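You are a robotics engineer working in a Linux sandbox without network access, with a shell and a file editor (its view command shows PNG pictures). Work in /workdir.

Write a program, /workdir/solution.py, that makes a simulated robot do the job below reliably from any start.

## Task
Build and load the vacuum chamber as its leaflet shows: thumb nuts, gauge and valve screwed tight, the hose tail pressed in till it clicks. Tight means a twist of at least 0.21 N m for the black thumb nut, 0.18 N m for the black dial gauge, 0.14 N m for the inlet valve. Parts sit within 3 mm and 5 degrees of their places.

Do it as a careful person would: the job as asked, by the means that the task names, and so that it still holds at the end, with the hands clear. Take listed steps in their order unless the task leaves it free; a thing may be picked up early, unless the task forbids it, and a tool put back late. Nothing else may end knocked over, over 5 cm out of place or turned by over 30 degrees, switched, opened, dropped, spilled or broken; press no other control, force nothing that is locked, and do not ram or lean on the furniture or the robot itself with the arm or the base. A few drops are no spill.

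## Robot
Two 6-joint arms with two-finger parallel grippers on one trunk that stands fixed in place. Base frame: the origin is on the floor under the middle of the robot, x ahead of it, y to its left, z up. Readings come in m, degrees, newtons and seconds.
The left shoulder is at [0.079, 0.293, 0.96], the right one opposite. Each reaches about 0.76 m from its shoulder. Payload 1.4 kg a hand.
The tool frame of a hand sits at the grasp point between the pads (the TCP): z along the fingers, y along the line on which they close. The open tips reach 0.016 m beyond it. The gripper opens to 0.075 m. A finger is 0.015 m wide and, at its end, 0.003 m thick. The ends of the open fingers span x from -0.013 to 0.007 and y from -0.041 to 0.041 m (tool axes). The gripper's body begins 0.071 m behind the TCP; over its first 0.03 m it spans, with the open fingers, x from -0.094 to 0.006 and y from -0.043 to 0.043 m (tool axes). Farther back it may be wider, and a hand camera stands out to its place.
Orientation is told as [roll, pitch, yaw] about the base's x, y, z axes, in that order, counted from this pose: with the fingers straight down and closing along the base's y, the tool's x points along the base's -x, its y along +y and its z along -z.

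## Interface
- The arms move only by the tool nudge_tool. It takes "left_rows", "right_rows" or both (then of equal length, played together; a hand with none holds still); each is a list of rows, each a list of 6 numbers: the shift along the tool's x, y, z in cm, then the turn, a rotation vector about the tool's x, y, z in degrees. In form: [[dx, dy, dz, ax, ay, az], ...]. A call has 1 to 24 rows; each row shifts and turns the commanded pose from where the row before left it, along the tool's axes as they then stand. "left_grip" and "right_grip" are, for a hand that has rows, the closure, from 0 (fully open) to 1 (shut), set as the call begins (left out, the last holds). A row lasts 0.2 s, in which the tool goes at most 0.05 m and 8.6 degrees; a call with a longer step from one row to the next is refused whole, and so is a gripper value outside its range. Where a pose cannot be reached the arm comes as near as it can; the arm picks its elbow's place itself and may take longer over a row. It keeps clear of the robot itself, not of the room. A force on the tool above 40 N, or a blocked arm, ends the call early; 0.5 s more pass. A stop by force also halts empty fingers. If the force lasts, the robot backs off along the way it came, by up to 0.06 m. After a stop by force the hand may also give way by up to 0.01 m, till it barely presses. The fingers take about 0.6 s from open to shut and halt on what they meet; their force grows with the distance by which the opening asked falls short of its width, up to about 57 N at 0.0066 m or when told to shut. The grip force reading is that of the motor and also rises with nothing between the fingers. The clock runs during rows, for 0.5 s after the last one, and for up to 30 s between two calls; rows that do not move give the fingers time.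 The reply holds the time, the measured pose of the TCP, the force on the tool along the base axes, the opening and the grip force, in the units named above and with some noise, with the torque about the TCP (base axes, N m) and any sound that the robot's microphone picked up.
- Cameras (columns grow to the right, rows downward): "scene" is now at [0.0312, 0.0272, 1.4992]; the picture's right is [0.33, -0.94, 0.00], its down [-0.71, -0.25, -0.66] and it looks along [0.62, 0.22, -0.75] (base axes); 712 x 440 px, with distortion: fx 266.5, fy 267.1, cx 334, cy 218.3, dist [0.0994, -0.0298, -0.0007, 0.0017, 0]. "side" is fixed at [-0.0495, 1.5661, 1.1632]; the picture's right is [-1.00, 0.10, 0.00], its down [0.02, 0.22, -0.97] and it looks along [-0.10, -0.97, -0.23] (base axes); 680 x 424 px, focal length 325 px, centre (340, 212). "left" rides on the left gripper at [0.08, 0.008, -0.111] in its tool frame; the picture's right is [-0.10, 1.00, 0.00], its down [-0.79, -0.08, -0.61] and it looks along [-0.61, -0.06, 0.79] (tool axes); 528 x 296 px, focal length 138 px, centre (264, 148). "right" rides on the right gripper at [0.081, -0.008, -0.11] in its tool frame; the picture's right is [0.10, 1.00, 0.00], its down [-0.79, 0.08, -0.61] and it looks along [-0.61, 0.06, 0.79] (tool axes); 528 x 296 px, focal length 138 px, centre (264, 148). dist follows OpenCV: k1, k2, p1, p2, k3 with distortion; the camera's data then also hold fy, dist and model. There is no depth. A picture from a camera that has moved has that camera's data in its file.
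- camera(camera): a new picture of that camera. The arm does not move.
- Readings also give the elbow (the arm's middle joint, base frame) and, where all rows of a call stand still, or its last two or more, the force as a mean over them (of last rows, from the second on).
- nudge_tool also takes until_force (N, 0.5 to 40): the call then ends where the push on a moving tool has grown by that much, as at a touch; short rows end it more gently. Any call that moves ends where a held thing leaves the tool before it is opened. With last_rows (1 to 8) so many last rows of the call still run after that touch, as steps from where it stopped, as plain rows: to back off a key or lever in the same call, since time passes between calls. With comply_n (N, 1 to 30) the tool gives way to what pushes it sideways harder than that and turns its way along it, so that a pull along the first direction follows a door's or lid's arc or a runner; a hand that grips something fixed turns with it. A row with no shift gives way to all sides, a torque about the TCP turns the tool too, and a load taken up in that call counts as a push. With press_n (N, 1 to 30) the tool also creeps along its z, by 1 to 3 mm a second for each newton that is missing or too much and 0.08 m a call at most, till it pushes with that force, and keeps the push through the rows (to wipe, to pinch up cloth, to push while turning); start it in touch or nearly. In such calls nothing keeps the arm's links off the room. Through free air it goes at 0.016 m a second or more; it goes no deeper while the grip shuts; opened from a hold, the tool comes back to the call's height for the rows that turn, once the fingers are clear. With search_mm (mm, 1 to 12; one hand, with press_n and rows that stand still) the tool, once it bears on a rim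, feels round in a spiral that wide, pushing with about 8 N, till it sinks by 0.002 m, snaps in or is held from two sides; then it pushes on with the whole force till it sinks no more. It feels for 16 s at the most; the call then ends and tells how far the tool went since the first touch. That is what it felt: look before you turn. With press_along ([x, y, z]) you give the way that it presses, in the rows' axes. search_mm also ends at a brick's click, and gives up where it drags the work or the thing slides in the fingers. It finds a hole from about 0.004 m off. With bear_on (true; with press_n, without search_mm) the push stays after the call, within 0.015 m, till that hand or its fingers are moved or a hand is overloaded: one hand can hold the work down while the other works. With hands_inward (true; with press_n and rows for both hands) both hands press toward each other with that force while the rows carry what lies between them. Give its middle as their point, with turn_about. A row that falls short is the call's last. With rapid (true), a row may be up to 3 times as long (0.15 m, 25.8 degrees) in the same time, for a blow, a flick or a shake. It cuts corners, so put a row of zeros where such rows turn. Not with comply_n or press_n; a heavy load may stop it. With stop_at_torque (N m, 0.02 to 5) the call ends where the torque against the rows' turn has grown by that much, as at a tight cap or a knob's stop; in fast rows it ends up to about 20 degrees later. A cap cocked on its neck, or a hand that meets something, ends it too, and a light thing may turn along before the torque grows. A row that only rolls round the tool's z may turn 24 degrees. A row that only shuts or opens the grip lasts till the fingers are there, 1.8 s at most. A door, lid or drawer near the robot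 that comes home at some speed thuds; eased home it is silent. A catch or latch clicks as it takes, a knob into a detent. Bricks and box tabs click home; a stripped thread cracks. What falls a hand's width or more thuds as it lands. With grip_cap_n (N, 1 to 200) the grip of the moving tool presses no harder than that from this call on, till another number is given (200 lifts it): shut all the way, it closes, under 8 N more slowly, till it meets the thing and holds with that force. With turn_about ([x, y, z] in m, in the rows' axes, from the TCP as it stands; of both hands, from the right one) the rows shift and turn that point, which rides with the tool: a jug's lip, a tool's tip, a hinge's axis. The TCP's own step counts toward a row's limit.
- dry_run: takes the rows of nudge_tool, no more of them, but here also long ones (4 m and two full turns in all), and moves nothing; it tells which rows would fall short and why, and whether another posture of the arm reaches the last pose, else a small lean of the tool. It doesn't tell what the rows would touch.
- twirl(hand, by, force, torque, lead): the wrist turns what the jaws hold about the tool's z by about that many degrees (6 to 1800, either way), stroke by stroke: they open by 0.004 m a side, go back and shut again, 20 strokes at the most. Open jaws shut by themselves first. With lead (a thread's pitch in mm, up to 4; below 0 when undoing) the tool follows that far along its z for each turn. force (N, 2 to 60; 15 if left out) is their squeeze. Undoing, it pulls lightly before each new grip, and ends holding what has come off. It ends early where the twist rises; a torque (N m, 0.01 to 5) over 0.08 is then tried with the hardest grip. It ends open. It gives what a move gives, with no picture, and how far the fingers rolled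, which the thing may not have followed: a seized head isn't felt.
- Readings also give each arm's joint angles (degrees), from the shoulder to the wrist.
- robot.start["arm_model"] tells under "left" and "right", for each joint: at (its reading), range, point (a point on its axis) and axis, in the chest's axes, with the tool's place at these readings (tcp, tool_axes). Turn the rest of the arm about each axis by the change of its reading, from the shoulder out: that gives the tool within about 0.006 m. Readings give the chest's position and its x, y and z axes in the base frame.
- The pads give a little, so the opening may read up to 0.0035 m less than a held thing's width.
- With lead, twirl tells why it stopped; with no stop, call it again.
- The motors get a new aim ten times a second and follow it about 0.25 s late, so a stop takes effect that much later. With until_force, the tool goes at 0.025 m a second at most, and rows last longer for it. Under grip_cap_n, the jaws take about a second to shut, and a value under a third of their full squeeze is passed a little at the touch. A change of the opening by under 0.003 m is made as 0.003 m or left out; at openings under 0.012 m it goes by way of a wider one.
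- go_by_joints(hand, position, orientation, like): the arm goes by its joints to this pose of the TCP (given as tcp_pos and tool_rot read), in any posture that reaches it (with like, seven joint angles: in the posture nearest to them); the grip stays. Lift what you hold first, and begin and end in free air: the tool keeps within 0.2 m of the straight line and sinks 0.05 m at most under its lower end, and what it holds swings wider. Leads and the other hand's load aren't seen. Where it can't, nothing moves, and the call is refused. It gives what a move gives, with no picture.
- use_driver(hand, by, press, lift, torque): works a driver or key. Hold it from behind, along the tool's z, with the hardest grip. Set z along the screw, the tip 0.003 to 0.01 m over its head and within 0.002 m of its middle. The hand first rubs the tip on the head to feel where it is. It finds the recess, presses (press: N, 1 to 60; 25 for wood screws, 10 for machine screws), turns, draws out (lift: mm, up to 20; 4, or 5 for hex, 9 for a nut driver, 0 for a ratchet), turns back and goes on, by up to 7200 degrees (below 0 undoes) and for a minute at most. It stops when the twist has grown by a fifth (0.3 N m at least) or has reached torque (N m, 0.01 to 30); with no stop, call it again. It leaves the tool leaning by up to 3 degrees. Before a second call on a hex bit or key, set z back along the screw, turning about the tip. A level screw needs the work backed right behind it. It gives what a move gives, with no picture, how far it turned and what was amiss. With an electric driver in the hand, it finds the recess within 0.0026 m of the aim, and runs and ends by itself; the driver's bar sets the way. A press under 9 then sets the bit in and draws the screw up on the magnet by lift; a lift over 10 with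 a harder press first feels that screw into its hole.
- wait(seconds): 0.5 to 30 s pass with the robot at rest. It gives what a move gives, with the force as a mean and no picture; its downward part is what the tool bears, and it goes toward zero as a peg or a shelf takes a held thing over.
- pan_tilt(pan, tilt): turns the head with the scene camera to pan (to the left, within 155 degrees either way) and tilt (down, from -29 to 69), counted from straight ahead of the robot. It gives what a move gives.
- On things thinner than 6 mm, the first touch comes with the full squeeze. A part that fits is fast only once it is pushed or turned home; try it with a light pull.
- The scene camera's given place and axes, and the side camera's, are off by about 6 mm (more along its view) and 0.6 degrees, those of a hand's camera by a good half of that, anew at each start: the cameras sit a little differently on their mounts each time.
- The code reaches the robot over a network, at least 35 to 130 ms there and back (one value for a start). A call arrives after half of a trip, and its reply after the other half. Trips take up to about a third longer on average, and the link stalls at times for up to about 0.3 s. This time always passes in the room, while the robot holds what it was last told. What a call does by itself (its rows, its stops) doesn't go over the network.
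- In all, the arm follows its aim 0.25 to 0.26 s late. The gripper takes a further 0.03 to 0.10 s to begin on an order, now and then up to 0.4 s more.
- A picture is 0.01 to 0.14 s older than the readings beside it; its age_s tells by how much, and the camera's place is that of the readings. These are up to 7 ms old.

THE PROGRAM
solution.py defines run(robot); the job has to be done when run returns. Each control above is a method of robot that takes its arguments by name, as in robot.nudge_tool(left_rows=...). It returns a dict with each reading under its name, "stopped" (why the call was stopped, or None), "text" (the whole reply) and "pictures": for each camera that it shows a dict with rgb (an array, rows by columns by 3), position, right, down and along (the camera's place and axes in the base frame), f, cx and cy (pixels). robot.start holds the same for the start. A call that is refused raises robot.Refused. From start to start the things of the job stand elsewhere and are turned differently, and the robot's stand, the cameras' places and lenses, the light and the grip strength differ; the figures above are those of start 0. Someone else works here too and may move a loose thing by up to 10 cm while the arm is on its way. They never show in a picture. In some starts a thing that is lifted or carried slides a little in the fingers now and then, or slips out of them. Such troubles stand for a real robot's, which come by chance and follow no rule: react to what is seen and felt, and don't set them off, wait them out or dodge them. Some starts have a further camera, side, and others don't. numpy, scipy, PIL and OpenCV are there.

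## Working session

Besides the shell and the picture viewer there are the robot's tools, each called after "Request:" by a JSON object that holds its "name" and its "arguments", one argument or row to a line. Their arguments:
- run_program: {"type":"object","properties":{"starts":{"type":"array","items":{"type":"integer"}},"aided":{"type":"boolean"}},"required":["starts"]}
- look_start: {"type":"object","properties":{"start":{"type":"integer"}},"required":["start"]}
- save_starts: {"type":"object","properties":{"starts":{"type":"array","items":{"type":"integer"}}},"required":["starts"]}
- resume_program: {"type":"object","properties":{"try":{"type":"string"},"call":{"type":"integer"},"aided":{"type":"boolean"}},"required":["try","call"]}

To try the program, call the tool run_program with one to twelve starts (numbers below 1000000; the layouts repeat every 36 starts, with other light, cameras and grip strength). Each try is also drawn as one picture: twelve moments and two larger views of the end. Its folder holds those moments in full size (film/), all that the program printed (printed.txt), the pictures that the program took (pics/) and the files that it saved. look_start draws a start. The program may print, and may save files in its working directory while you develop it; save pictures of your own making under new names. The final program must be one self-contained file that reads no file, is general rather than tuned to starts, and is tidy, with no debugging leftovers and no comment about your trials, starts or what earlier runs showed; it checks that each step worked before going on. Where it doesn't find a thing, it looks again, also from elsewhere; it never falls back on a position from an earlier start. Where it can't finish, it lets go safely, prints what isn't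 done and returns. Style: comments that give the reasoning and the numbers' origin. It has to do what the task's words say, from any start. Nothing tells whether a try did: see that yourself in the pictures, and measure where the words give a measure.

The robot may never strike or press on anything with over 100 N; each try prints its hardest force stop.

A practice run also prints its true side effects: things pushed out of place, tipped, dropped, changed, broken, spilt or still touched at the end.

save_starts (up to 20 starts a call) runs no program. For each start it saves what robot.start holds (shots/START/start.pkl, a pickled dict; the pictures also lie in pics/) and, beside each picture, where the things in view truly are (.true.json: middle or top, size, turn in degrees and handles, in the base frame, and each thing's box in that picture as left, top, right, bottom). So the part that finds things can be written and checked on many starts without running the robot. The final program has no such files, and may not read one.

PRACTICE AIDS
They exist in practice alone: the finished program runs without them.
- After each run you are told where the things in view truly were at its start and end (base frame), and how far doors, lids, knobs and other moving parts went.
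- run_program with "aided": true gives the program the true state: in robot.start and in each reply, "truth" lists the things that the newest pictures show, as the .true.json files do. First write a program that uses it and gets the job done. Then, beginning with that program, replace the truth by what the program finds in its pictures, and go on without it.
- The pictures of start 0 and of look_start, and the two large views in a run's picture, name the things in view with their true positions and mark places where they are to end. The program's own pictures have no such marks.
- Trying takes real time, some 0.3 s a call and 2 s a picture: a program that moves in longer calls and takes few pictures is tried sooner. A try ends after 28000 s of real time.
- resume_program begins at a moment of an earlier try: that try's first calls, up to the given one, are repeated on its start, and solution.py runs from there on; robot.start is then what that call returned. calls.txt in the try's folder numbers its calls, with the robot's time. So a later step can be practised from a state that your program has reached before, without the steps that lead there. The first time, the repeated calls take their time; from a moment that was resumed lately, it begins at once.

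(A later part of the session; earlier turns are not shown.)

Request:
{"name": "run_program", "arguments": {
  "starts": [4,14,16,13,18,19,20],
  "aided": true
}}

```text
start 4: the program ran to its end; ended at 1572 s after 962 calls; force stops 0; side effects: none; picture: runs/039_start4/film.png
truly, at the start (base frame, m): chamber base middle [0.479, 0.066, 0.82], turned -90.0 degrees; flat black gasket middle [0.373, 0.428, 0.754], turned -88.0 degrees; red rim gasket middle [0.621, 0.46, 0.745], turned 112.0 degrees; clear chamber tube middle [0.576, 0.284, 0.795], turned 72.0 degrees; white blank cradle middle [0.417, 0.221, 0.75], turned 128.0 degrees; steel sinker weight middle [0.332, 0.151, 0.752], turned 0.0 degrees; chamber lid middle [0.569, -0.176, 0.76], turned -88.0 degrees; maple pen blank middle [0.436, -0.24, 0.785], turned -91.0 degrees; maple pen blank middle [0.435, -0.285, 0.785], turned -91.0 degrees; maple pen blank middle [0.434, -0.33, 0.785], turned -91.0 degrees; wide steel washer middle [0.373, -0.088, 0.767], turned -91.0 degrees; wide steel washer middle [0.372, -0.144, 0.767], turned -91.0 degrees; wide steel washer middle [0.37, -0.2, 0.767], turned -91.0 degrees; blue sealing ring middle [0.369, -0.256, 0.767], turned -91.0 degrees; blue sealing ring middle [0.368, -0.312, 0.767], turned -91.0 degrees; black thumb nut middle [0.401, 0.299, 0.747], turned 62.0 degrees
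truly, at the end (base frame, m): chamber base middle [0.408, 0.08, 0.82], turned -89.0 degrees; flat black gasket middle [0.409, 0.079, 0.755], turned -142.0 degrees; red rim gasket middle [0.408, 0.08, 0.866], turned 34.0 degrees; clear chamber tube middle [0.407, 0.08, 0.812], turned 43.0 degrees; white blank cradle middle [0.407, 0.079, 0.763], turned 91.0 degrees; steel sinker weight middle [0.407, 0.078, 0.842], turned -89.0 degrees; chamber lid middle [0.42, 0.079, 0.879], turned -89.0 degrees; maple pen blank middle [0.406, 0.102, 0.797], turned 1.0 degrees; maple pen blank middle [0.407, 0.078, 0.797], turned 3.0 degrees; maple pen blank middle [0.407, 0.055, 0.797], turned 3.0 degrees; wide steel washer middle [0.371, -0.144, 0.767], turned -91.0 degrees; wide steel washer middle [0.37, -0.2, 0.767], turned -91.0 degrees; blue sealing ring middle [0.406, 0.111, 0.886], turned -50.0 degrees; blue sealing ring middle [0.407, 0.047, 0.886], turned -79.0 degrees; black thumb nut middle [0.401, 0.299, 0.747], turned 62.0 degrees; black thumb nut middle [0.624, 0.134, 0.747], turned -74.0 degrees
The chamber is built and loaded.

start 14: the program ran to its end; ended at 1668 s after 1066 calls; force stops 0; side effects: none; picture: runs/039_start14/film.png
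truly, at the start (base frame, m): chamber base middle [0.482, 0.129, 0.82], turned -179.0 degrees; flat black gasket middle [0.35, 0.462, 0.754], turned -95.0 degrees; red rim gasket middle [0.656, 0.472, 0.745], turned 103.0 degrees; clear chamber tube middle [0.567, 0.324, 0.795], turned -174.0 degrees; white blank cradle middle [0.337, 0.307, 0.75], turned -47.0 degrees; steel sinker weight middle [0.32, 0.099, 0.752], turned 167.0 degrees; chamber lid middle [0.59, -0.152, 0.76], turned -90.0 degrees; maple pen blank middle [0.441, -0.179, 0.785], turned -90.0 degrees; maple pen blank middle [0.441, -0.224, 0.785], turned -90.0 degrees; maple pen blank middle [0.441, -0.269, 0.785], turned -90.0 degrees; wide steel washer middle [0.374, -0.03, 0.767], turned -90.0 degrees; wide steel washer middle [0.374, -0.086, 0.767], turned -90.0 degrees; wide steel washer middle [0.375, -0.142, 0.767], turned -90.0 degrees; blue sealing ring middle [0.375, -0.198, 0.767], turned -90.0 degrees; blue sealing ring middle [0.375, -0.254, 0.767], turned -90.0 degrees; black thumb nut middle [0.3, 0.0, 0.747], turned -129.0 degrees
truly, at the end (base frame, m): chamber base middle [0.428, 0.106, 0.82], turned -179.0 degrees; flat black gasket middle [0.427, 0.107, 0.755], turned 156.0 degrees; red rim gasket middle [0.656, 0.472, 0.745], turned 103.0 degrees; clear chamber tube middle [0.565, 0.278, 0.795], turned -153.0 degrees; white blank cradle middle [0.429, 0.106, 0.763], turned 1.0 degrees; steel sinker weight middle [0.387, 0.146, 0.77], turned -122.0 degrees; chamber lid middle [0.59, -0.152, 0.76], turned -90.0 degrees; maple pen blank middle [0.453, 0.106, 0.797], turned -89.0 degrees; maple pen blank middle [0.429, 0.106, 0.797], turned -89.0 degrees; maple pen blank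 middle [0.406, 0.104, 0.797], turned -89.0 degrees; wide steel washer middle [0.374, -0.03, 0.767], turned -90.0 degrees; wide steel washer middle [0.374, -0.086, 0.767], turned -90.0 degrees; wide steel washer middle [0.375, -0.142, 0.767], turned -90.0 degrees; blue sealing ring middle [0.375, -0.198, 0.767], turned -90.0 degrees; blue sealing ring middle [0.375, -0.254, 0.767], turned -90.0 degrees; black thumb nut middle [0.3, 0.0, 0.747], turned -129.0 degrees
kind=kind: self.add(kind)) for kind in ORDER]
                                  ~~~~~~~~^^^^^^
  File "solution.py", line 3075, in add
    self.persist(thing, lambda: self.build_in(thing, tighten=kind != "nut"))
    ~~~~~~~~~~~~^^^^^^^^^^^^^^^^^^^^^^^^^^^^^^^^^^^^^^^^^^^^^^^^^^^^^^^^^^^^
  File "solution.py", line 2949, in persist
    self.recover(thing, mishap, attempt)
    ~~~~~~~~~~~~^^^^^^^^^^^^^^^^^^^^^^^^
  File "solution.py", line 3163, in _rec
    if MISHAPS[0]>6 or self.link.readings.get('clock',0)>1900: self.finish(); raise RuntimeError('dev limit')
                                                                              ^^^^^^^^^^^^^^^^^^^^^^^^^^^^^^^
RuntimeError: dev limit

start 16: the program ran to its end; ended at 1394 s after 664 calls; force stops 0; side effects: none; picture: runs/039_start16/film.png
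truly, at the start (base frame, m): chamber base middle [0.48, 0.07, 0.82], turned -90.0 degrees; flat black gasket middle [0.356, 0.419, 0.754], turned -88.0 degrees; red rim gasket middle [0.621, 0.426, 0.745], turned 175.0 degrees; clear chamber tube middle [0.573, 0.255, 0.795], turned 89.0 degrees; white blank cradle middle [0.43, 0.218, 0.75], turned -65.0 degrees; steel sinker weight middle [0.319, 0.239, 0.752], turned 61.0 degrees; chamber lid middle [0.566, -0.175, 0.76], turned -90.0 degrees; maple pen blank middle [0.404, -0.287, 0.785], turned -93.0 degrees; maple pen blank middle [0.401, -0.332, 0.785], turned -93.0 degrees; maple pen blank middle [0.399, -0.377, 0.785], turned -93.0 degrees; wide steel washer middle [0.345, -0.134, 0.767], turned -93.0 degrees; wide steel washer middle [0.342, -0.19, 0.767], turned -93.0 degrees; wide steel washer middle [0.339, -0.246, 0.767], turned -93.0 degrees; blue sealing ring middle [0.337, -0.302, 0.767], turned -93.0 degrees; blue sealing ring middle [0.334, -0.358, 0.767], turned -93.0 degrees; black thumb nut middle [0.503, -0.063, 0.747], turned 6.0 degrees
truly, at the end (base frame, m): chamber base middle [0.41, 0.067, 0.82], turned -87.0 degrees; flat black gasket middle [0.411, 0.068, 0.755], turned -122.0 degrees; red rim gasket middle [0.409, 0.067, 0.866], turned 108.0 degrees; clear chamber tube middle [0.408, 0.067, 0.812], turned 63.0 degrees; white blank cradle middle [0.409, 0.066, 0.763], turned -87.0 degrees; steel sinker weight middle [0.408, 0.067, 0.842], turned -87.0 degrees; chamber lid middle [0.421, 0.068, 0.879], turned -87.0 degrees; maple pen blank middle [0.407, 0.09, 0.797], turned 3.0 degrees; maple pen blank middle [0.408, 0.065, 0.797], turned 3.0 degrees; maple pen blank middle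 [0.409, 0.042, 0.797], turned 3.0 degrees; wide steel washer middle [0.342, -0.19, 0.767], turned -93.0 degrees; wide steel washer middle [0.339, -0.246, 0.767], turned -93.0 degrees; blue sealing ring middle [0.334, -0.358, 0.767], turned -93.0 degrees; black thumb nut middle [0.365, 0.008, 0.894], turned 38.0 degrees; black thumb nut middle [0.333, -0.037, 0.747], turned -60.0 degrees; black thumb nut middle [0.45, 0.32, 0.747], turned 164.0 degrees
kind=kind: self.add(kind)) for kind in ORDER]
                                  ~~~~~~~~^^^^^^
  File "solution.py", line 3075, in add
    self.persist(thing, lambda: self.build_in(thing, tighten=kind != "nut"))
    ~~~~~~~~~~~~^^^^^^^^^^^^^^^^^^^^^^^^^^^^^^^^^^^^^^^^^^^^^^^^^^^^^^^^^^^^
  File "solution.py", line 2949, in persist
    self.recover(thing, mishap, attempt)
    ~~~~~~~~~~~~^^^^^^^^^^^^^^^^^^^^^^^^
  File "solution.py", line 3163, in _rec
    if MISHAPS[0]>6 or self.link.readings.get('clock',0)>1900: self.finish(); raise RuntimeError('dev limit')
                                                                              ^^^^^^^^^^^^^^^^^^^^^^^^^^^^^^^
RuntimeError: dev limit

start 13: the program ran to its end; ended at 485 s after 184 calls; force stops 0; side effects: none; picture: runs/039_start13/film.png
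truly, at the start (base frame, m): chamber base middle [0.543, 0.103, 0.82], turned -90.0 degrees; flat black gasket middle [0.52, 0.467, 0.754], turned -110.0 degrees; red rim gasket middle [0.783, 0.441, 0.745], turned 110.0 degrees; clear chamber tube middle [0.626, 0.285, 0.795], turned 77.0 degrees; white blank cradle middle [0.723, 0.008, 0.75], turned -26.0 degrees; steel sinker weight middle [0.39, 0.434, 0.752], turned 101.0 degrees; chamber lid middle [0.663, -0.152, 0.76], turned -66.0 degrees; maple pen blank middle [0.491, -0.182, 0.785], turned -87.0 degrees; maple pen blank middle [0.493, -0.227, 0.785], turned -87.0 degrees; maple pen blank middle [0.495, -0.272, 0.785], turned -87.0 degrees; wide steel washer middle [0.418, -0.035, 0.767], turned -87.0 degrees; wide steel washer middle [0.421, -0.091, 0.767], turned -87.0 degrees; wide steel washer middle [0.424, -0.147, 0.767], turned -87.0 degrees; blue sealing ring middle [0.426, -0.203, 0.767], turned -87.0 degrees; blue sealing ring middle [0.429, -0.259, 0.767], turned -87.0 degrees; black thumb nut middle [0.728, 0.228, 0.747], turned -126.0 degrees
truly, at the end (base frame, m): chamber base middle [0.468, 0.117, 0.82], turned -85.0 degrees; flat black gasket middle [0.468, 0.117, 0.755], turned -156.0 degrees; red rim gasket middle [0.783, 0.441, 0.745], turned 110.0 degrees; clear chamber tube middle [0.626, 0.285, 0.795], turned 77.0 degrees; white blank cradle middle [0.723, 0.008, 0.75], turned -26.0 degrees; steel sinker weight middle [0.39, 0.434, 0.752], turned 101.0 degrees; chamber lid middle [0.663, -0.152, 0.76], turned -66.0 degrees; maple pen blank middle [0.491, -0.182, 0.785], turned -87.0 degrees; maple pen blank middle [0.493, -0.227, 0.785], turned -87.0 degrees; maple pen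 blank middle [0.495, -0.272, 0.785], turned -87.0 degrees; wide steel washer middle [0.418, -0.035, 0.767], turned -87.0 degrees; wide steel washer middle [0.421, -0.091, 0.767], turned -87.0 degrees; wide steel washer middle [0.424, -0.147, 0.767], turned -87.0 degrees; blue sealing ring middle [0.426, -0.203, 0.767], turned -87.0 degrees; blue sealing ring middle [0.429, -0.259, 0.767], turned -87.0 degrees; black thumb nut middle [0.728, 0.228, 0.747], turned -126.0 degrees
kind=kind: self.add(kind)) for kind in ORDER]
                                  ~~~~~~~~^^^^^^
  File "solution.py", line 3075, in add
    self.persist(thing, lambda: self.build_in(thing, tighten=kind != "nut"))
    ~~~~~~~~~~~~^^^^^^^^^^^^^^^^^^^^^^^^^^^^^^^^^^^^^^^^^^^^^^^^^^^^^^^^^^^^
  File "solution.py", line 2949, in persist
    self.recover(thing, mishap, attempt)
    ~~~~~~~~~~~~^^^^^^^^^^^^^^^^^^^^^^^^
  File "solution.py", line 3163, in _rec
    if MISHAPS[0]>6 or self.link.readings.get('clock',0)>1900: self.finish(); raise RuntimeError('dev limit')
                                                                              ^^^^^^^^^^^^^^^^^^^^^^^^^^^^^^^
RuntimeError: dev limit

start 18: the program ran to its end; ended at 1997 s after 1305 calls; force stops 0; side effects: none; picture: runs/039_start18/film.png
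truly, at the start (base frame, m): chamber base middle [0.493, 0.071, 0.82], turned -142.0 degrees; flat black gasket middle [0.403, 0.406, 0.754], turned -98.0 degrees; red rim gasket middle [0.581, 0.407, 0.745], turned -112.0 degrees; clear chamber tube middle [0.51, 0.26, 0.795], turned -90.0 degrees; white blank cradle middle [0.415, 0.251, 0.75], turned -97.0 degrees; steel sinker weight middle [0.32, 0.192, 0.752], turned -77.0 degrees; chamber lid middle [0.529, -0.187, 0.76], turned -83.0 degrees; maple pen blank middle [0.332, -0.265, 0.785], turned -90.0 degrees; maple pen blank middle [0.332, -0.31, 0.785], turned -90.0 degrees; maple pen blank middle [0.332, -0.355, 0.785], turned -90.0 degrees; wide steel washer middle [0.266, -0.115, 0.767], turned -90.0 degrees; wide steel washer middle [0.266, -0.171, 0.767], turned -90.0 degrees; wide steel washer middle [0.266, -0.227, 0.767], turned -90.0 degrees; blue sealing ring middle [0.266, -0.283, 0.767], turned -90.0 degrees; blue sealing ring middle [0.266, -0.339, 0.767], turned -90.0 degrees; black thumb nut middle [0.267, 0.431, 0.747], turned 5.0 degrees
truly, at the end (base frame, m): chamber base middle [0.426, 0.01, 0.82], turned -146.0 degrees; flat black gasket middle [0.426, 0.01, 0.755], turned -143.0 degrees; red rim gasket middle [0.425, 0.012, 0.866], turned -157.0 degrees; clear chamber tube middle [0.425, 0.011, 0.812], turned -125.0 degrees; white blank cradle middle [0.425, 0.01, 0.763], turned 34.0 degrees; steel sinker weight middle [0.425, 0.011, 0.842], turned 33.0 degrees; chamber lid middle [0.433, 0.001, 0.879], turned -146.0 degrees; maple pen blank middle [0.446, 0.023, 0.797], turned -146.0 degrees; maple pen blank middle [0.425, 0.009, 0.797], turned -146.0 degrees; maple pen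 blank middle [0.405, -0.004, 0.797], turned -56.0 degrees; wide steel washer middle [0.352, 0.019, 0.878], turned -70.0 degrees; wide steel washer middle [0.266, -0.171, 0.767], turned -90.0 degrees; wide steel washer middle [0.266, -0.227, 0.767], turned -90.0 degrees; blue sealing ring middle [0.45, 0.032, 0.889], turned -38.0 degrees; blue sealing ring middle [0.398, -0.007, 0.886], turned -146.0 degrees; black thumb nut middle [0.267, 0.431, 0.747], turned 5.0 degrees
kind=kind: self.add(kind)) for kind in ORDER]
                                  ~~~~~~~~^^^^^^
  File "solution.py", line 3075, in add
    self.persist(thing, lambda: self.build_in(thing, tighten=kind != "nut"))
    ~~~~~~~~~~~~^^^^^^^^^^^^^^^^^^^^^^^^^^^^^^^^^^^^^^^^^^^^^^^^^^^^^^^^^^^^
  File "solution.py", line 2949, in persist
    self.recover(thing, mishap, attempt)
    ~~~~~~~~~~~~^^^^^^^^^^^^^^^^^^^^^^^^
  File "solution.py", line 3163, in _rec
    if MISHAPS[0]>6 or self.link.readings.get('clock',0)>1900: self.finish(); raise RuntimeError('dev limit')
                                                                              ^^^^^^^^^^^^^^^^^^^^^^^^^^^^^^^
RuntimeError: dev limit

start 19: the program ran to its end; ended at 1281 s after 683 calls; force stops 0; side effects: none; picture: runs/039_start19/film.png
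truly, at the start (base frame, m): chamber base middle [0.606, 0.042, 0.82], turned -89.0 degrees; flat black gasket middle [0.492, 0.383, 0.754], turned -94.0 degrees; red rim gasket middle [0.677, 0.393, 0.745], turned -114.0 degrees; clear chamber tube middle [0.667, 0.228, 0.795], turned 105.0 degrees; white blank cradle middle [0.545, 0.268, 0.75], turned 2.0 degrees; steel sinker weight middle [0.48, 0.128, 0.752], turned 91.0 degrees; chamber lid middle [0.661, -0.252, 0.76], turned -86.0 degrees; maple pen blank middle [0.486, -0.316, 0.785], turned -91.0 degrees; maple pen blank middle [0.485, -0.361, 0.785], turned -91.0 degrees; maple pen blank middle [0.484, -0.406, 0.785], turned -91.0 degrees; wide steel washer middle [0.424, -0.164, 0.767], turned -91.0 degrees; wide steel washer middle [0.422, -0.22, 0.767], turned -91.0 degrees; wide steel washer middle [0.421, -0.276, 0.767], turned -91.0 degrees; blue sealing ring middle [0.418, -0.388, 0.767], turned -91.0 degrees; black thumb nut middle [0.587, -0.106, 0.747], turned 15.0 degrees; black thumb nut middle [0.401, 0.243, 0.747], turned -173.0 degrees
truly, at the end (base frame, m): chamber base middle [0.465, -0.016, 0.82], turned -86.0 degrees; flat black gasket middle [0.465, -0.017, 0.755], turned -143.0 degrees; red rim gasket middle [0.464, -0.016, 0.866], turned -170.0 degrees; clear chamber tube middle [0.464, -0.016, 0.812], turned 60.0 degrees; white blank cradle middle [0.465, -0.017, 0.763], turned -85.0 degrees; steel sinker weight middle [0.466, -0.017, 0.842], turned 95.0 degrees; chamber lid middle [0.478, -0.015, 0.879], turned -85.0 degrees; maple pen blank middle [0.463, 0.007, 0.797], turned 1.0 degrees; maple pen blank middle [0.466, -0.018, 0.797], turned 5.0 degrees; maple pen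 blank middle [0.467, -0.042, 0.797], turned 5.0 degrees; wide steel washer middle [0.422, -0.221, 0.767], turned -92.0 degrees; wide steel washer middle [0.42, -0.277, 0.767], turned -92.0 degrees; blue sealing ring middle [0.462, 0.015, 0.886], turned -46.0 degrees; blue sealing ring middle [0.468, -0.048, 0.886], turned -46.0 degrees; black thumb nut middle [0.422, -0.077, 0.894], turned 41.0 degrees; black thumb nut middle [0.401, 0.243, 0.747], turned -173.0 degrees
The chamber is built and loaded.

start 20: the program ran to its end; ended at 1341 s after 790 calls; force stops 0; side effects: none; picture: runs/039_start20/film.png
truly, at the start (base frame, m): chamber base middle [0.495, -0.041, 0.82], turned -81.0 degrees; flat black gasket middle [0.398, 0.3, 0.754], turned -76.0 degrees; red rim gasket middle [0.647, 0.301, 0.745], turned 81.0 degrees; clear chamber tube middle [0.536, 0.15, 0.795], turned -94.0 degrees; white blank cradle middle [0.418, 0.157, 0.75], turned -95.0 degrees; steel sinker weight middle [0.339, 0.106, 0.752], turned -154.0 degrees; chamber lid middle [0.588, -0.232, 0.76], turned -93.0 degrees; maple pen blank middle [0.424, -0.35, 0.785], turned -80.0 degrees; maple pen blank middle [0.432, -0.395, 0.785], turned -80.0 degrees; maple pen blank middle [0.439, -0.439, 0.785], turned -80.0 degrees; wide steel washer middle [0.333, -0.214, 0.767], turned -80.0 degrees; wide steel washer middle [0.343, -0.269, 0.767], turned -80.0 degrees; wide steel washer middle [0.352, -0.324, 0.767], turned -80.0 degrees; blue sealing ring middle [0.362, -0.379, 0.767], turned -80.0 degrees; blue sealing ring middle [0.371, -0.435, 0.767], turned -80.0 degrees; black thumb nut middle [0.344, -0.059, 0.747], turned -161.0 degrees
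truly, at the end (base frame, m): chamber base middle [0.392, -0.003, 0.82], turned -74.0 degrees; flat black gasket middle [0.392, -0.003, 0.755], turned -87.0 degrees; red rim gasket middle [0.392, -0.004, 0.866], turned 45.0 degrees; clear chamber tube middle [0.393, -0.004, 0.812], turned -118.0 degrees; white blank cradle middle [0.392, -0.004, 0.763], turned -75.0 degrees; steel sinker weight middle [0.392, -0.005, 0.842], turned -74.0 degrees; chamber lid middle [0.404, 0.0, 0.879], turned -74.0 degrees; maple pen blank middle [0.385, 0.019, 0.797], turned -75.0 degrees; maple pen blank middle [0.392, -0.004, 0.797], turned 15.0 degrees; maple pen blank middle [0.399, -0.027, 0.797], turned 15.0 degrees; wide steel washer middle [0.342, -0.269, 0.767], turned -80.0 degrees; wide steel washer middle [0.352, -0.324, 0.767], turned -80.0 degrees; blue sealing ring middle [0.383, 0.028, 0.886], turned -14.0 degrees; blue sealing ring middle [0.401, -0.034, 0.886], turned -14.0 degrees; black thumb nut middle [0.362, -0.071, 0.894], turned -161.0 degrees; black thumb nut middle [0.641, 0.067, 0.747], turned -117.0 degrees
The chamber is built and loaded.
```

```bash
cd /workdir && grep -H "FAILED\|BUG" runs/039_start*/notes.txt | cut -c1-260; ls runs | tail -10; df -h /workdir | tail -1
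```

```text
runs/039_start13/notes.txt: 112 FAILED neither hand can take the cradle
runs/039_start13/notes.txt: 121 FAILED neither hand can take the cradle
runs/039_start13/notes.txt: 139 FAILED neither hand can take the cradle
runs/039_start13/notes.txt: 149 FAILED neither hand can take the cradle
runs/039_start13/notes.txt: 166 FAILED neither hand can take the cradle
runs/039_start13/notes.txt: 173 FAILED neither hand can take the cradle
runs/039_start13/notes.txt: 180 FAILED neither hand can take the cradle
runs/039_start14/notes.txt: 232 FAILED the cradle does not go into its seat
runs/039_start14/notes.txt: 589 FAILED the tube does not come to rest over its seat
runs/039_start14/notes.txt: 686 FAILED the tube does not come to rest over its seat
runs/039_start14/notes.txt: 785 FAILED the tube does not come to rest over its seat
runs/039_start14/notes.txt: 874 FAILED the tube does not come to rest over its seat
runs/039_start14/notes.txt: 970 FAILED the tube does not come to rest over its seat
runs/039_start14/notes.txt:1053 FAILED the tube does not come to rest over its seat
runs/039_start16/notes.txt:  39 FAILED the nut is not where it was
runs/039_start16/notes.txt: 500 FAILED the ring has not stayed in its place
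runs/039_start16/notes.txt: 515 FAILED the fingers closed to 0.1 mm on the ring
runs/039_start16/notes.txt: 532 FAILED the fingers closed to 0.0 mm on the ring
runs/039_start16/notes.txt: 567 FAILED neither hand can take the ring
runs/039_start16/notes.txt: 616 FAILED neither hand can take the ring
runs/039_start16/notes.txt: 660 FAILED neither hand can take the ring
runs/039_start18/notes.txt: 605 FAILED the valve does not come to rest over its seat
runs/039_start18/notes.txt: 754 FAILED the gauge does not go into its seat
runs/039_start18/notes.txt: 868 FAILED the gauge does not go into its seat
runs/039_start18/notes.txt: 982 FAILED the gauge does not go into its seat
runs/039_start18/notes.txt:1085 FAILED the gauge does not go into its seat
runs/039_start18/notes.txt:1196 FAILED the gauge does not go into its seat
runs/039_start18/notes.txt:1292 FAILED the gauge does not go into its seat
runs/039_start19/notes.txt:  83 FAILED the base is not where it was
runs/039_start19/notes.txt: 345 FAILED the fingers do not get round the tube
runs/039_start20/notes.txt: 516 FAILED the lid does not go into its seat
runs/039_start4/notes.txt: 422 FAILED the tube does not go into its seat
runs/039_start4/notes.txt: 514 FAILED the tube does not go into its seat
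038_start4
038_start9
039_start13
039_start14
039_start16
039_start18
039_start19
039_start20
039_start4
fake
/dev/vda        252G  3.5G   78G   5% /
```

```bash
cd /workdir && wc -l src/*.py && cat src/n_job.py
```

```text
   184 src/a_geometry.py
   164 src/b_shapes.py
   221 src/c_vision.py
   373 src/d_arm.py
   156 src/e_calibration.py
   179 src/f_parts.py
   148 src/g_finding.py
   146 src/h_planning.py
   246 src/i_cell.py
   192 src/ib_seeking.py
   135 src/j_grips.py
   348 src/k_handling.py
   192 src/l_arranging.py
   213 src/m_screwing.py
   208 src/n_job.py
  3105 total


# ---------------------------------------------------------------------------
# The job, in the leaflet's order.
# ---------------------------------------------------------------------------

ORDER = (["black gasket", "cradle"] + ["blank"] * 3 + ["sinker", "tube", "red gasket", "lid"] + ["washer"] * 3
         + ["nut"] * 3 + ["ring"] * 2 + ["valve", "gauge", "tail"])
TROUBLES = Failed, ValueError, IndexError  # the last two: a reckoning that has no answer, as for an empty picture
TAIL_CATCH = 2.5 * MM  # over its seat, the hose tail stands on its catch


class Job(Screwing):
    def seat_for(self, kind):
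        """The next seat for a part of this kind, on what has been built so far."""
        base, done = self.one("base"), sum(thing.fitted for thing in self.all(kind))
        if kind == "blank":  # the far pocket first: the hand then has no blank to reach over
            cradle = self.one("cradle")
            taken = [blank.T[:3, 3] for blank in self.all(kind) if blank.fitted]
            pockets = {x: apply(cradle.T, x * MM * EX) for x in POCKETS}
            x = max((x for x, at in pockets.items() if all(norm(at - other) > 12 * MM for other in taken)),
                    key=lambda x: reach_to(self.arms[1], pockets[x]))
            away = sum((unit((pockets[x] - at) * [1, 1, 0]) for at in taken if norm(pockets[x] - at) < 36 * MM), 0 * EX)
            return Seat(cradle, (x, 0, 4), entry=16, rise=105, play=0.55, lever=10, aside=5.5 * away)
        if kind in ("washer", "nut"):
            rod = Thing("rod", base.T @ pose(at=np.r_[RODS[2 - done], ROD_TOP] * MM))
            down, drop = (23, 4.5) if kind == "washer" else (21, 9.5)
            return Seat(rod, (0, 0, -down), entry=down, rise=45, play=0.45, drop=drop)
        if kind in ("ring", *PORTS):
            port = Thing("port", self.one("lid").T @ pose(at=np.r_[PORTS.get(kind) or [*PORTS.values()][done], 16] * MM))
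            if kind == "ring":
                return Seat(port, (0, 0, -1.3), entry=3.3, rise=30, play=1, drop=3.3)
            return Seat(port, (0, 0, 2.7 if kind == "valve" else 2.1), entry=11, rise=35, play=0.5, drop=5)
        if kind == "red gasket":
            return Seat(self.one("tube"), (0, 0, 104), entry=6, rise=50, play=1)
        if kind == "tail":
            return Seat(self.one("valve"), (0, 0, VALVE_TOP), entry=12, rise=35, play=0.5, drop=4.5)
        return {"black gasket": Seat(base, (0, 0, FLOOR), entry=13.6, rise=160, play=2, drop=15.5),
                "cradle": Seat(base, (0, 0, FLOOR), entry=8, rise=40, play=1, lever=35),
                "sinker": Seat(base, (0, 0, 90.8), entry=6, rise=30, play=1, lever=30),
                "tube": Seat(base, (0, 0, 16.8), entry=9.5, rise=155, play=2.2),
                "lid": Seat(base, (0, 0, 131), entry=29, rise=45, play=0.5, lever=74)}[kind]

    # ----- mishaps

    def persist(self, thing, action, attempts=9):
        """Do something with a part; after a mishap, put things right and try again."""
        mishap = None
        for attempt in range(attempts):
            try:
                if mishap:
                    self.recover(thing, mishap, attempt)
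                return action()
            except TROUBLES as failure:
                note("FAILED", failure if isinstance(failure, Failed) else "BUG " + traceback.format_exc())  #dev
                checkpoint(self, "failed " + thing.kind)  #dev
                mishap = failure
        raise mishap

    def withdraw(self, arm):
        """Open a hand that has lost its part, and lift the hand clear of the work."""
        arm.realign()
        arm.rest()
        if arm.held and not arm.holds:
            thing, arm.held = arm.held, None
            fell_back = norm((arm.part - thing.taken_from[0])[:2, 3]) < 12 * MM
            thing.T, thing.on_tray = thing.taken_from if fell_back else (arm.part, False)
        if not arm.held and arm.closure == 1:
            arm.grip(arm.opening + 10 * MM)
        middles, radii = arm_balls(arm, arm.q, arm.opening)
        over = norm((middles - self.one("base").T[:3, 3])[:, :2]) < BASE_RADIUS
        lack = np.max(TABLE + np.where(over, ROD_TOP + 20, 50) * MM - middles[:, 2] + radii)
        if lack > 0 or Space(arm, self.standing()).clearance(arm.q, arm.opening) < 10 * MM:
            arm.rise(max(lack, LIFT))

    def recover(self, thing, mishap, attempt):
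        for arm in self.arms:
            self.withdraw(arm)
        arm = self.holder(thing)
        if isinstance(mishap, Missing):
            self.locate(mishap.thing)
        elif not arm and (attempt % 2 == 0 or not thing.fitted):
            self.locate(thing)
        elif arm and thing.kind not in STEMMED and attempt % (4 if thing.size[2] < 4 * MM else 2) == 0:
            self.lay_by(arm)  # for a new grip; a thin part is hard to take up again

    def holder(self, thing):
        return next((arm for arm in self.arms if arm.held is thing), None)

    # ----- the steps

    def loading_cost(self, site):
        """How tight it would be between the rods, for the cradle and the blanks, with the base at a site."""
        trial, cost = copy.copy(self), 0
        trial.things = [Thing("base", pose(self.one("base").T[:3, :3], site))]
        for kind in ORDER[1:5]:
            seat = trial.seat_for(kind)
            part, arm = Thing(kind, seat.place), self.nearer_arm(self.one(kind))
            cost += min(best_plan([arm], part, [trial.in_seat(part, seat)]).cost, 8)
            trial.things.append(part)
            part.fitted = True
        return cost / 2

    def bring_base_near(self):
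        base = self.one("base")
        sites = [(cost + self.loading_cost(site) + 20 * self.homeless(site), site)
                 for cost, site in itertools.islice(self.sites(), 12)]
        sites = sorted(sites, key=lambda site: site[0])[:5]
        site = min(sites, key=lambda site: site[0] + np.clip(self.drag_plan(site[1]).cost, 15, 75) / 12)[1]
        note("SITE", site)  #dev
        for _ in range(3):
            self.clear_way(site)
            if norm(site - base.T[:3, 3]) > 15 * MM:
                self.drag_base(site)
        self.measure_base()

    def fetch(self, thing, seat):
        """Take a part with a grip that also suits its seat; where there is none, set it aside first."""
        for moves in range(6):
            plan = best_plan(self.arms, thing, [self.on_table(thing), self.in_seat(thing, seat)])
            # The cradle's thin wall is a poor hold, and a toppled part that stands well is better righted first.
            poor = plan.arm and thing.kind in ("cradle", "sinker", "nut") and (plan.grip.rough or plan.grip.width < 5 * MM)
            if plan.arm and (not poor or moves > 3):
                note("PLAN", thing.kind, plan.arm.side, plan.cost, plan.grip.lean / DEG, plan.grip.width * 1000)  #dev
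                self.take(plan, thing)
                checkpoint(self, "took " + thing.kind)  #dev
                return plan.arm
            self.set_aside(thing, onward=[self.in_seat(thing, seat)])
        raise Failed(f"no way to bring the {thing.kind} to its place")

    def install(self, thing):
        seat = self.seat_for(thing.kind)
        arm = self.holder(thing) or self.fetch(thing, seat)
        self.carry(arm, seat)
        self.set_in(arm, seat)
        thing.slack = THREADS[thing.kind].way if thing.kind in THREADS else TAIL_CATCH * (thing.kind == "tail")
        self.link.heard()
        self.let_go(arm, seat.facing(lifted(seat.place, thing.slack), arm), max(seat.rise - seat.drop, 0.03), SEAT_ROOM)
        views = [self.look(hand) for hand in seat.eyes]
        # A washer hardly shows against the lid; that it slid down its rod has to do.
        seen = thing.kind == "washer" or (not self.link.heard("thud") and self.sits(thing, views))
        thing.fitted = True
        if not seen:
            self.locate(thing)
        checkpoint(self, "done " + thing.kind)  #dev
        if not thing.fitted:
            raise Failed(f"the {thing.kind} has not stayed in its place")
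        self.mind_tube(views)

    def mind_tube(self, views):
        """The tube stands as high as the hands travel, so it is sought at once if it is seen to be gone."""
        tube = self.one("tube")
        fits = (self.fit([view], tube, (5, 5, 3, 0.3, 0.3, 0.1), reaches=(3, 2, 1.5)) for view in views)
        if not tube.fitted and max((fit.match for fit in fits if fit.seen > 0.6), default=1) < 0.16:
            self.locate(tube)

    def build_in(self, thing, tighten=True):
        """Bring a part to its place unless it is there, and make it fast; returns how far a screw was turned."""
        if not thing.fitted:
            self.install(thing)
        if thing.kind == "tail":
            self.press_home(thing)
        return self.screw(thing, tighten) if thing.kind in THREADS else 0

    def tighten_nuts(self):
        """Put the last nut on and go round, till each has held its twist since any was turned."""
        nuts, firm = sorted(self.all("nut"), key=lambda nut: nut.fitted), 0
        for nut in itertools.islice(itertools.cycle(nuts), 9):
            firm = 1 if self.persist(nut, lambda: self.build_in(nut)) > 45 * DEG else firm + 1
            if firm == len(nuts):
                return

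    def add(self, kind):
        thing, *more = [thing for thing in self.all(kind) if not thing.fitted]
        if kind == "nut" and not more:
            self.tighten_nuts()
        else:  # the first nuts are only run down, so that the lid closes evenly
            self.persist(thing, lambda: self.build_in(thing, tighten=kind != "nut"))

    def steps(self):
        """What is to do, as (its name, the call that does it)."""
        return [("finding the parts", self.survey), ("base", lambda: self.persist(self.one("base"), self.bring_base_near))
                ] + [(kind, lambda kind=kind: self.add(kind)) for kind in ORDER]

    def finish(self):
        """Put down what a hand still holds, and take both hands clear."""
        for arm in self.arms:
            try:
                if self.all("base"):
                    self.withdraw(arm)
                if arm.held:
                    self.lay_by(arm)
                self.park(arm)
            except TROUBLES as failure:
                print(f"The {arm.side} hand is not clear: {failure}.")


def run(robot):
    job = Job(robot)
    steps = job.steps()
    try:
        while steps:
            steps[0][1]()
            steps.pop(0)
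        print("The chamber is built and loaded.")
    except TROUBLES as failure:
        print(f"Stopped: {failure}. Not done: {', '.join(name for name, _ in steps)}.")
    job.finish()
```

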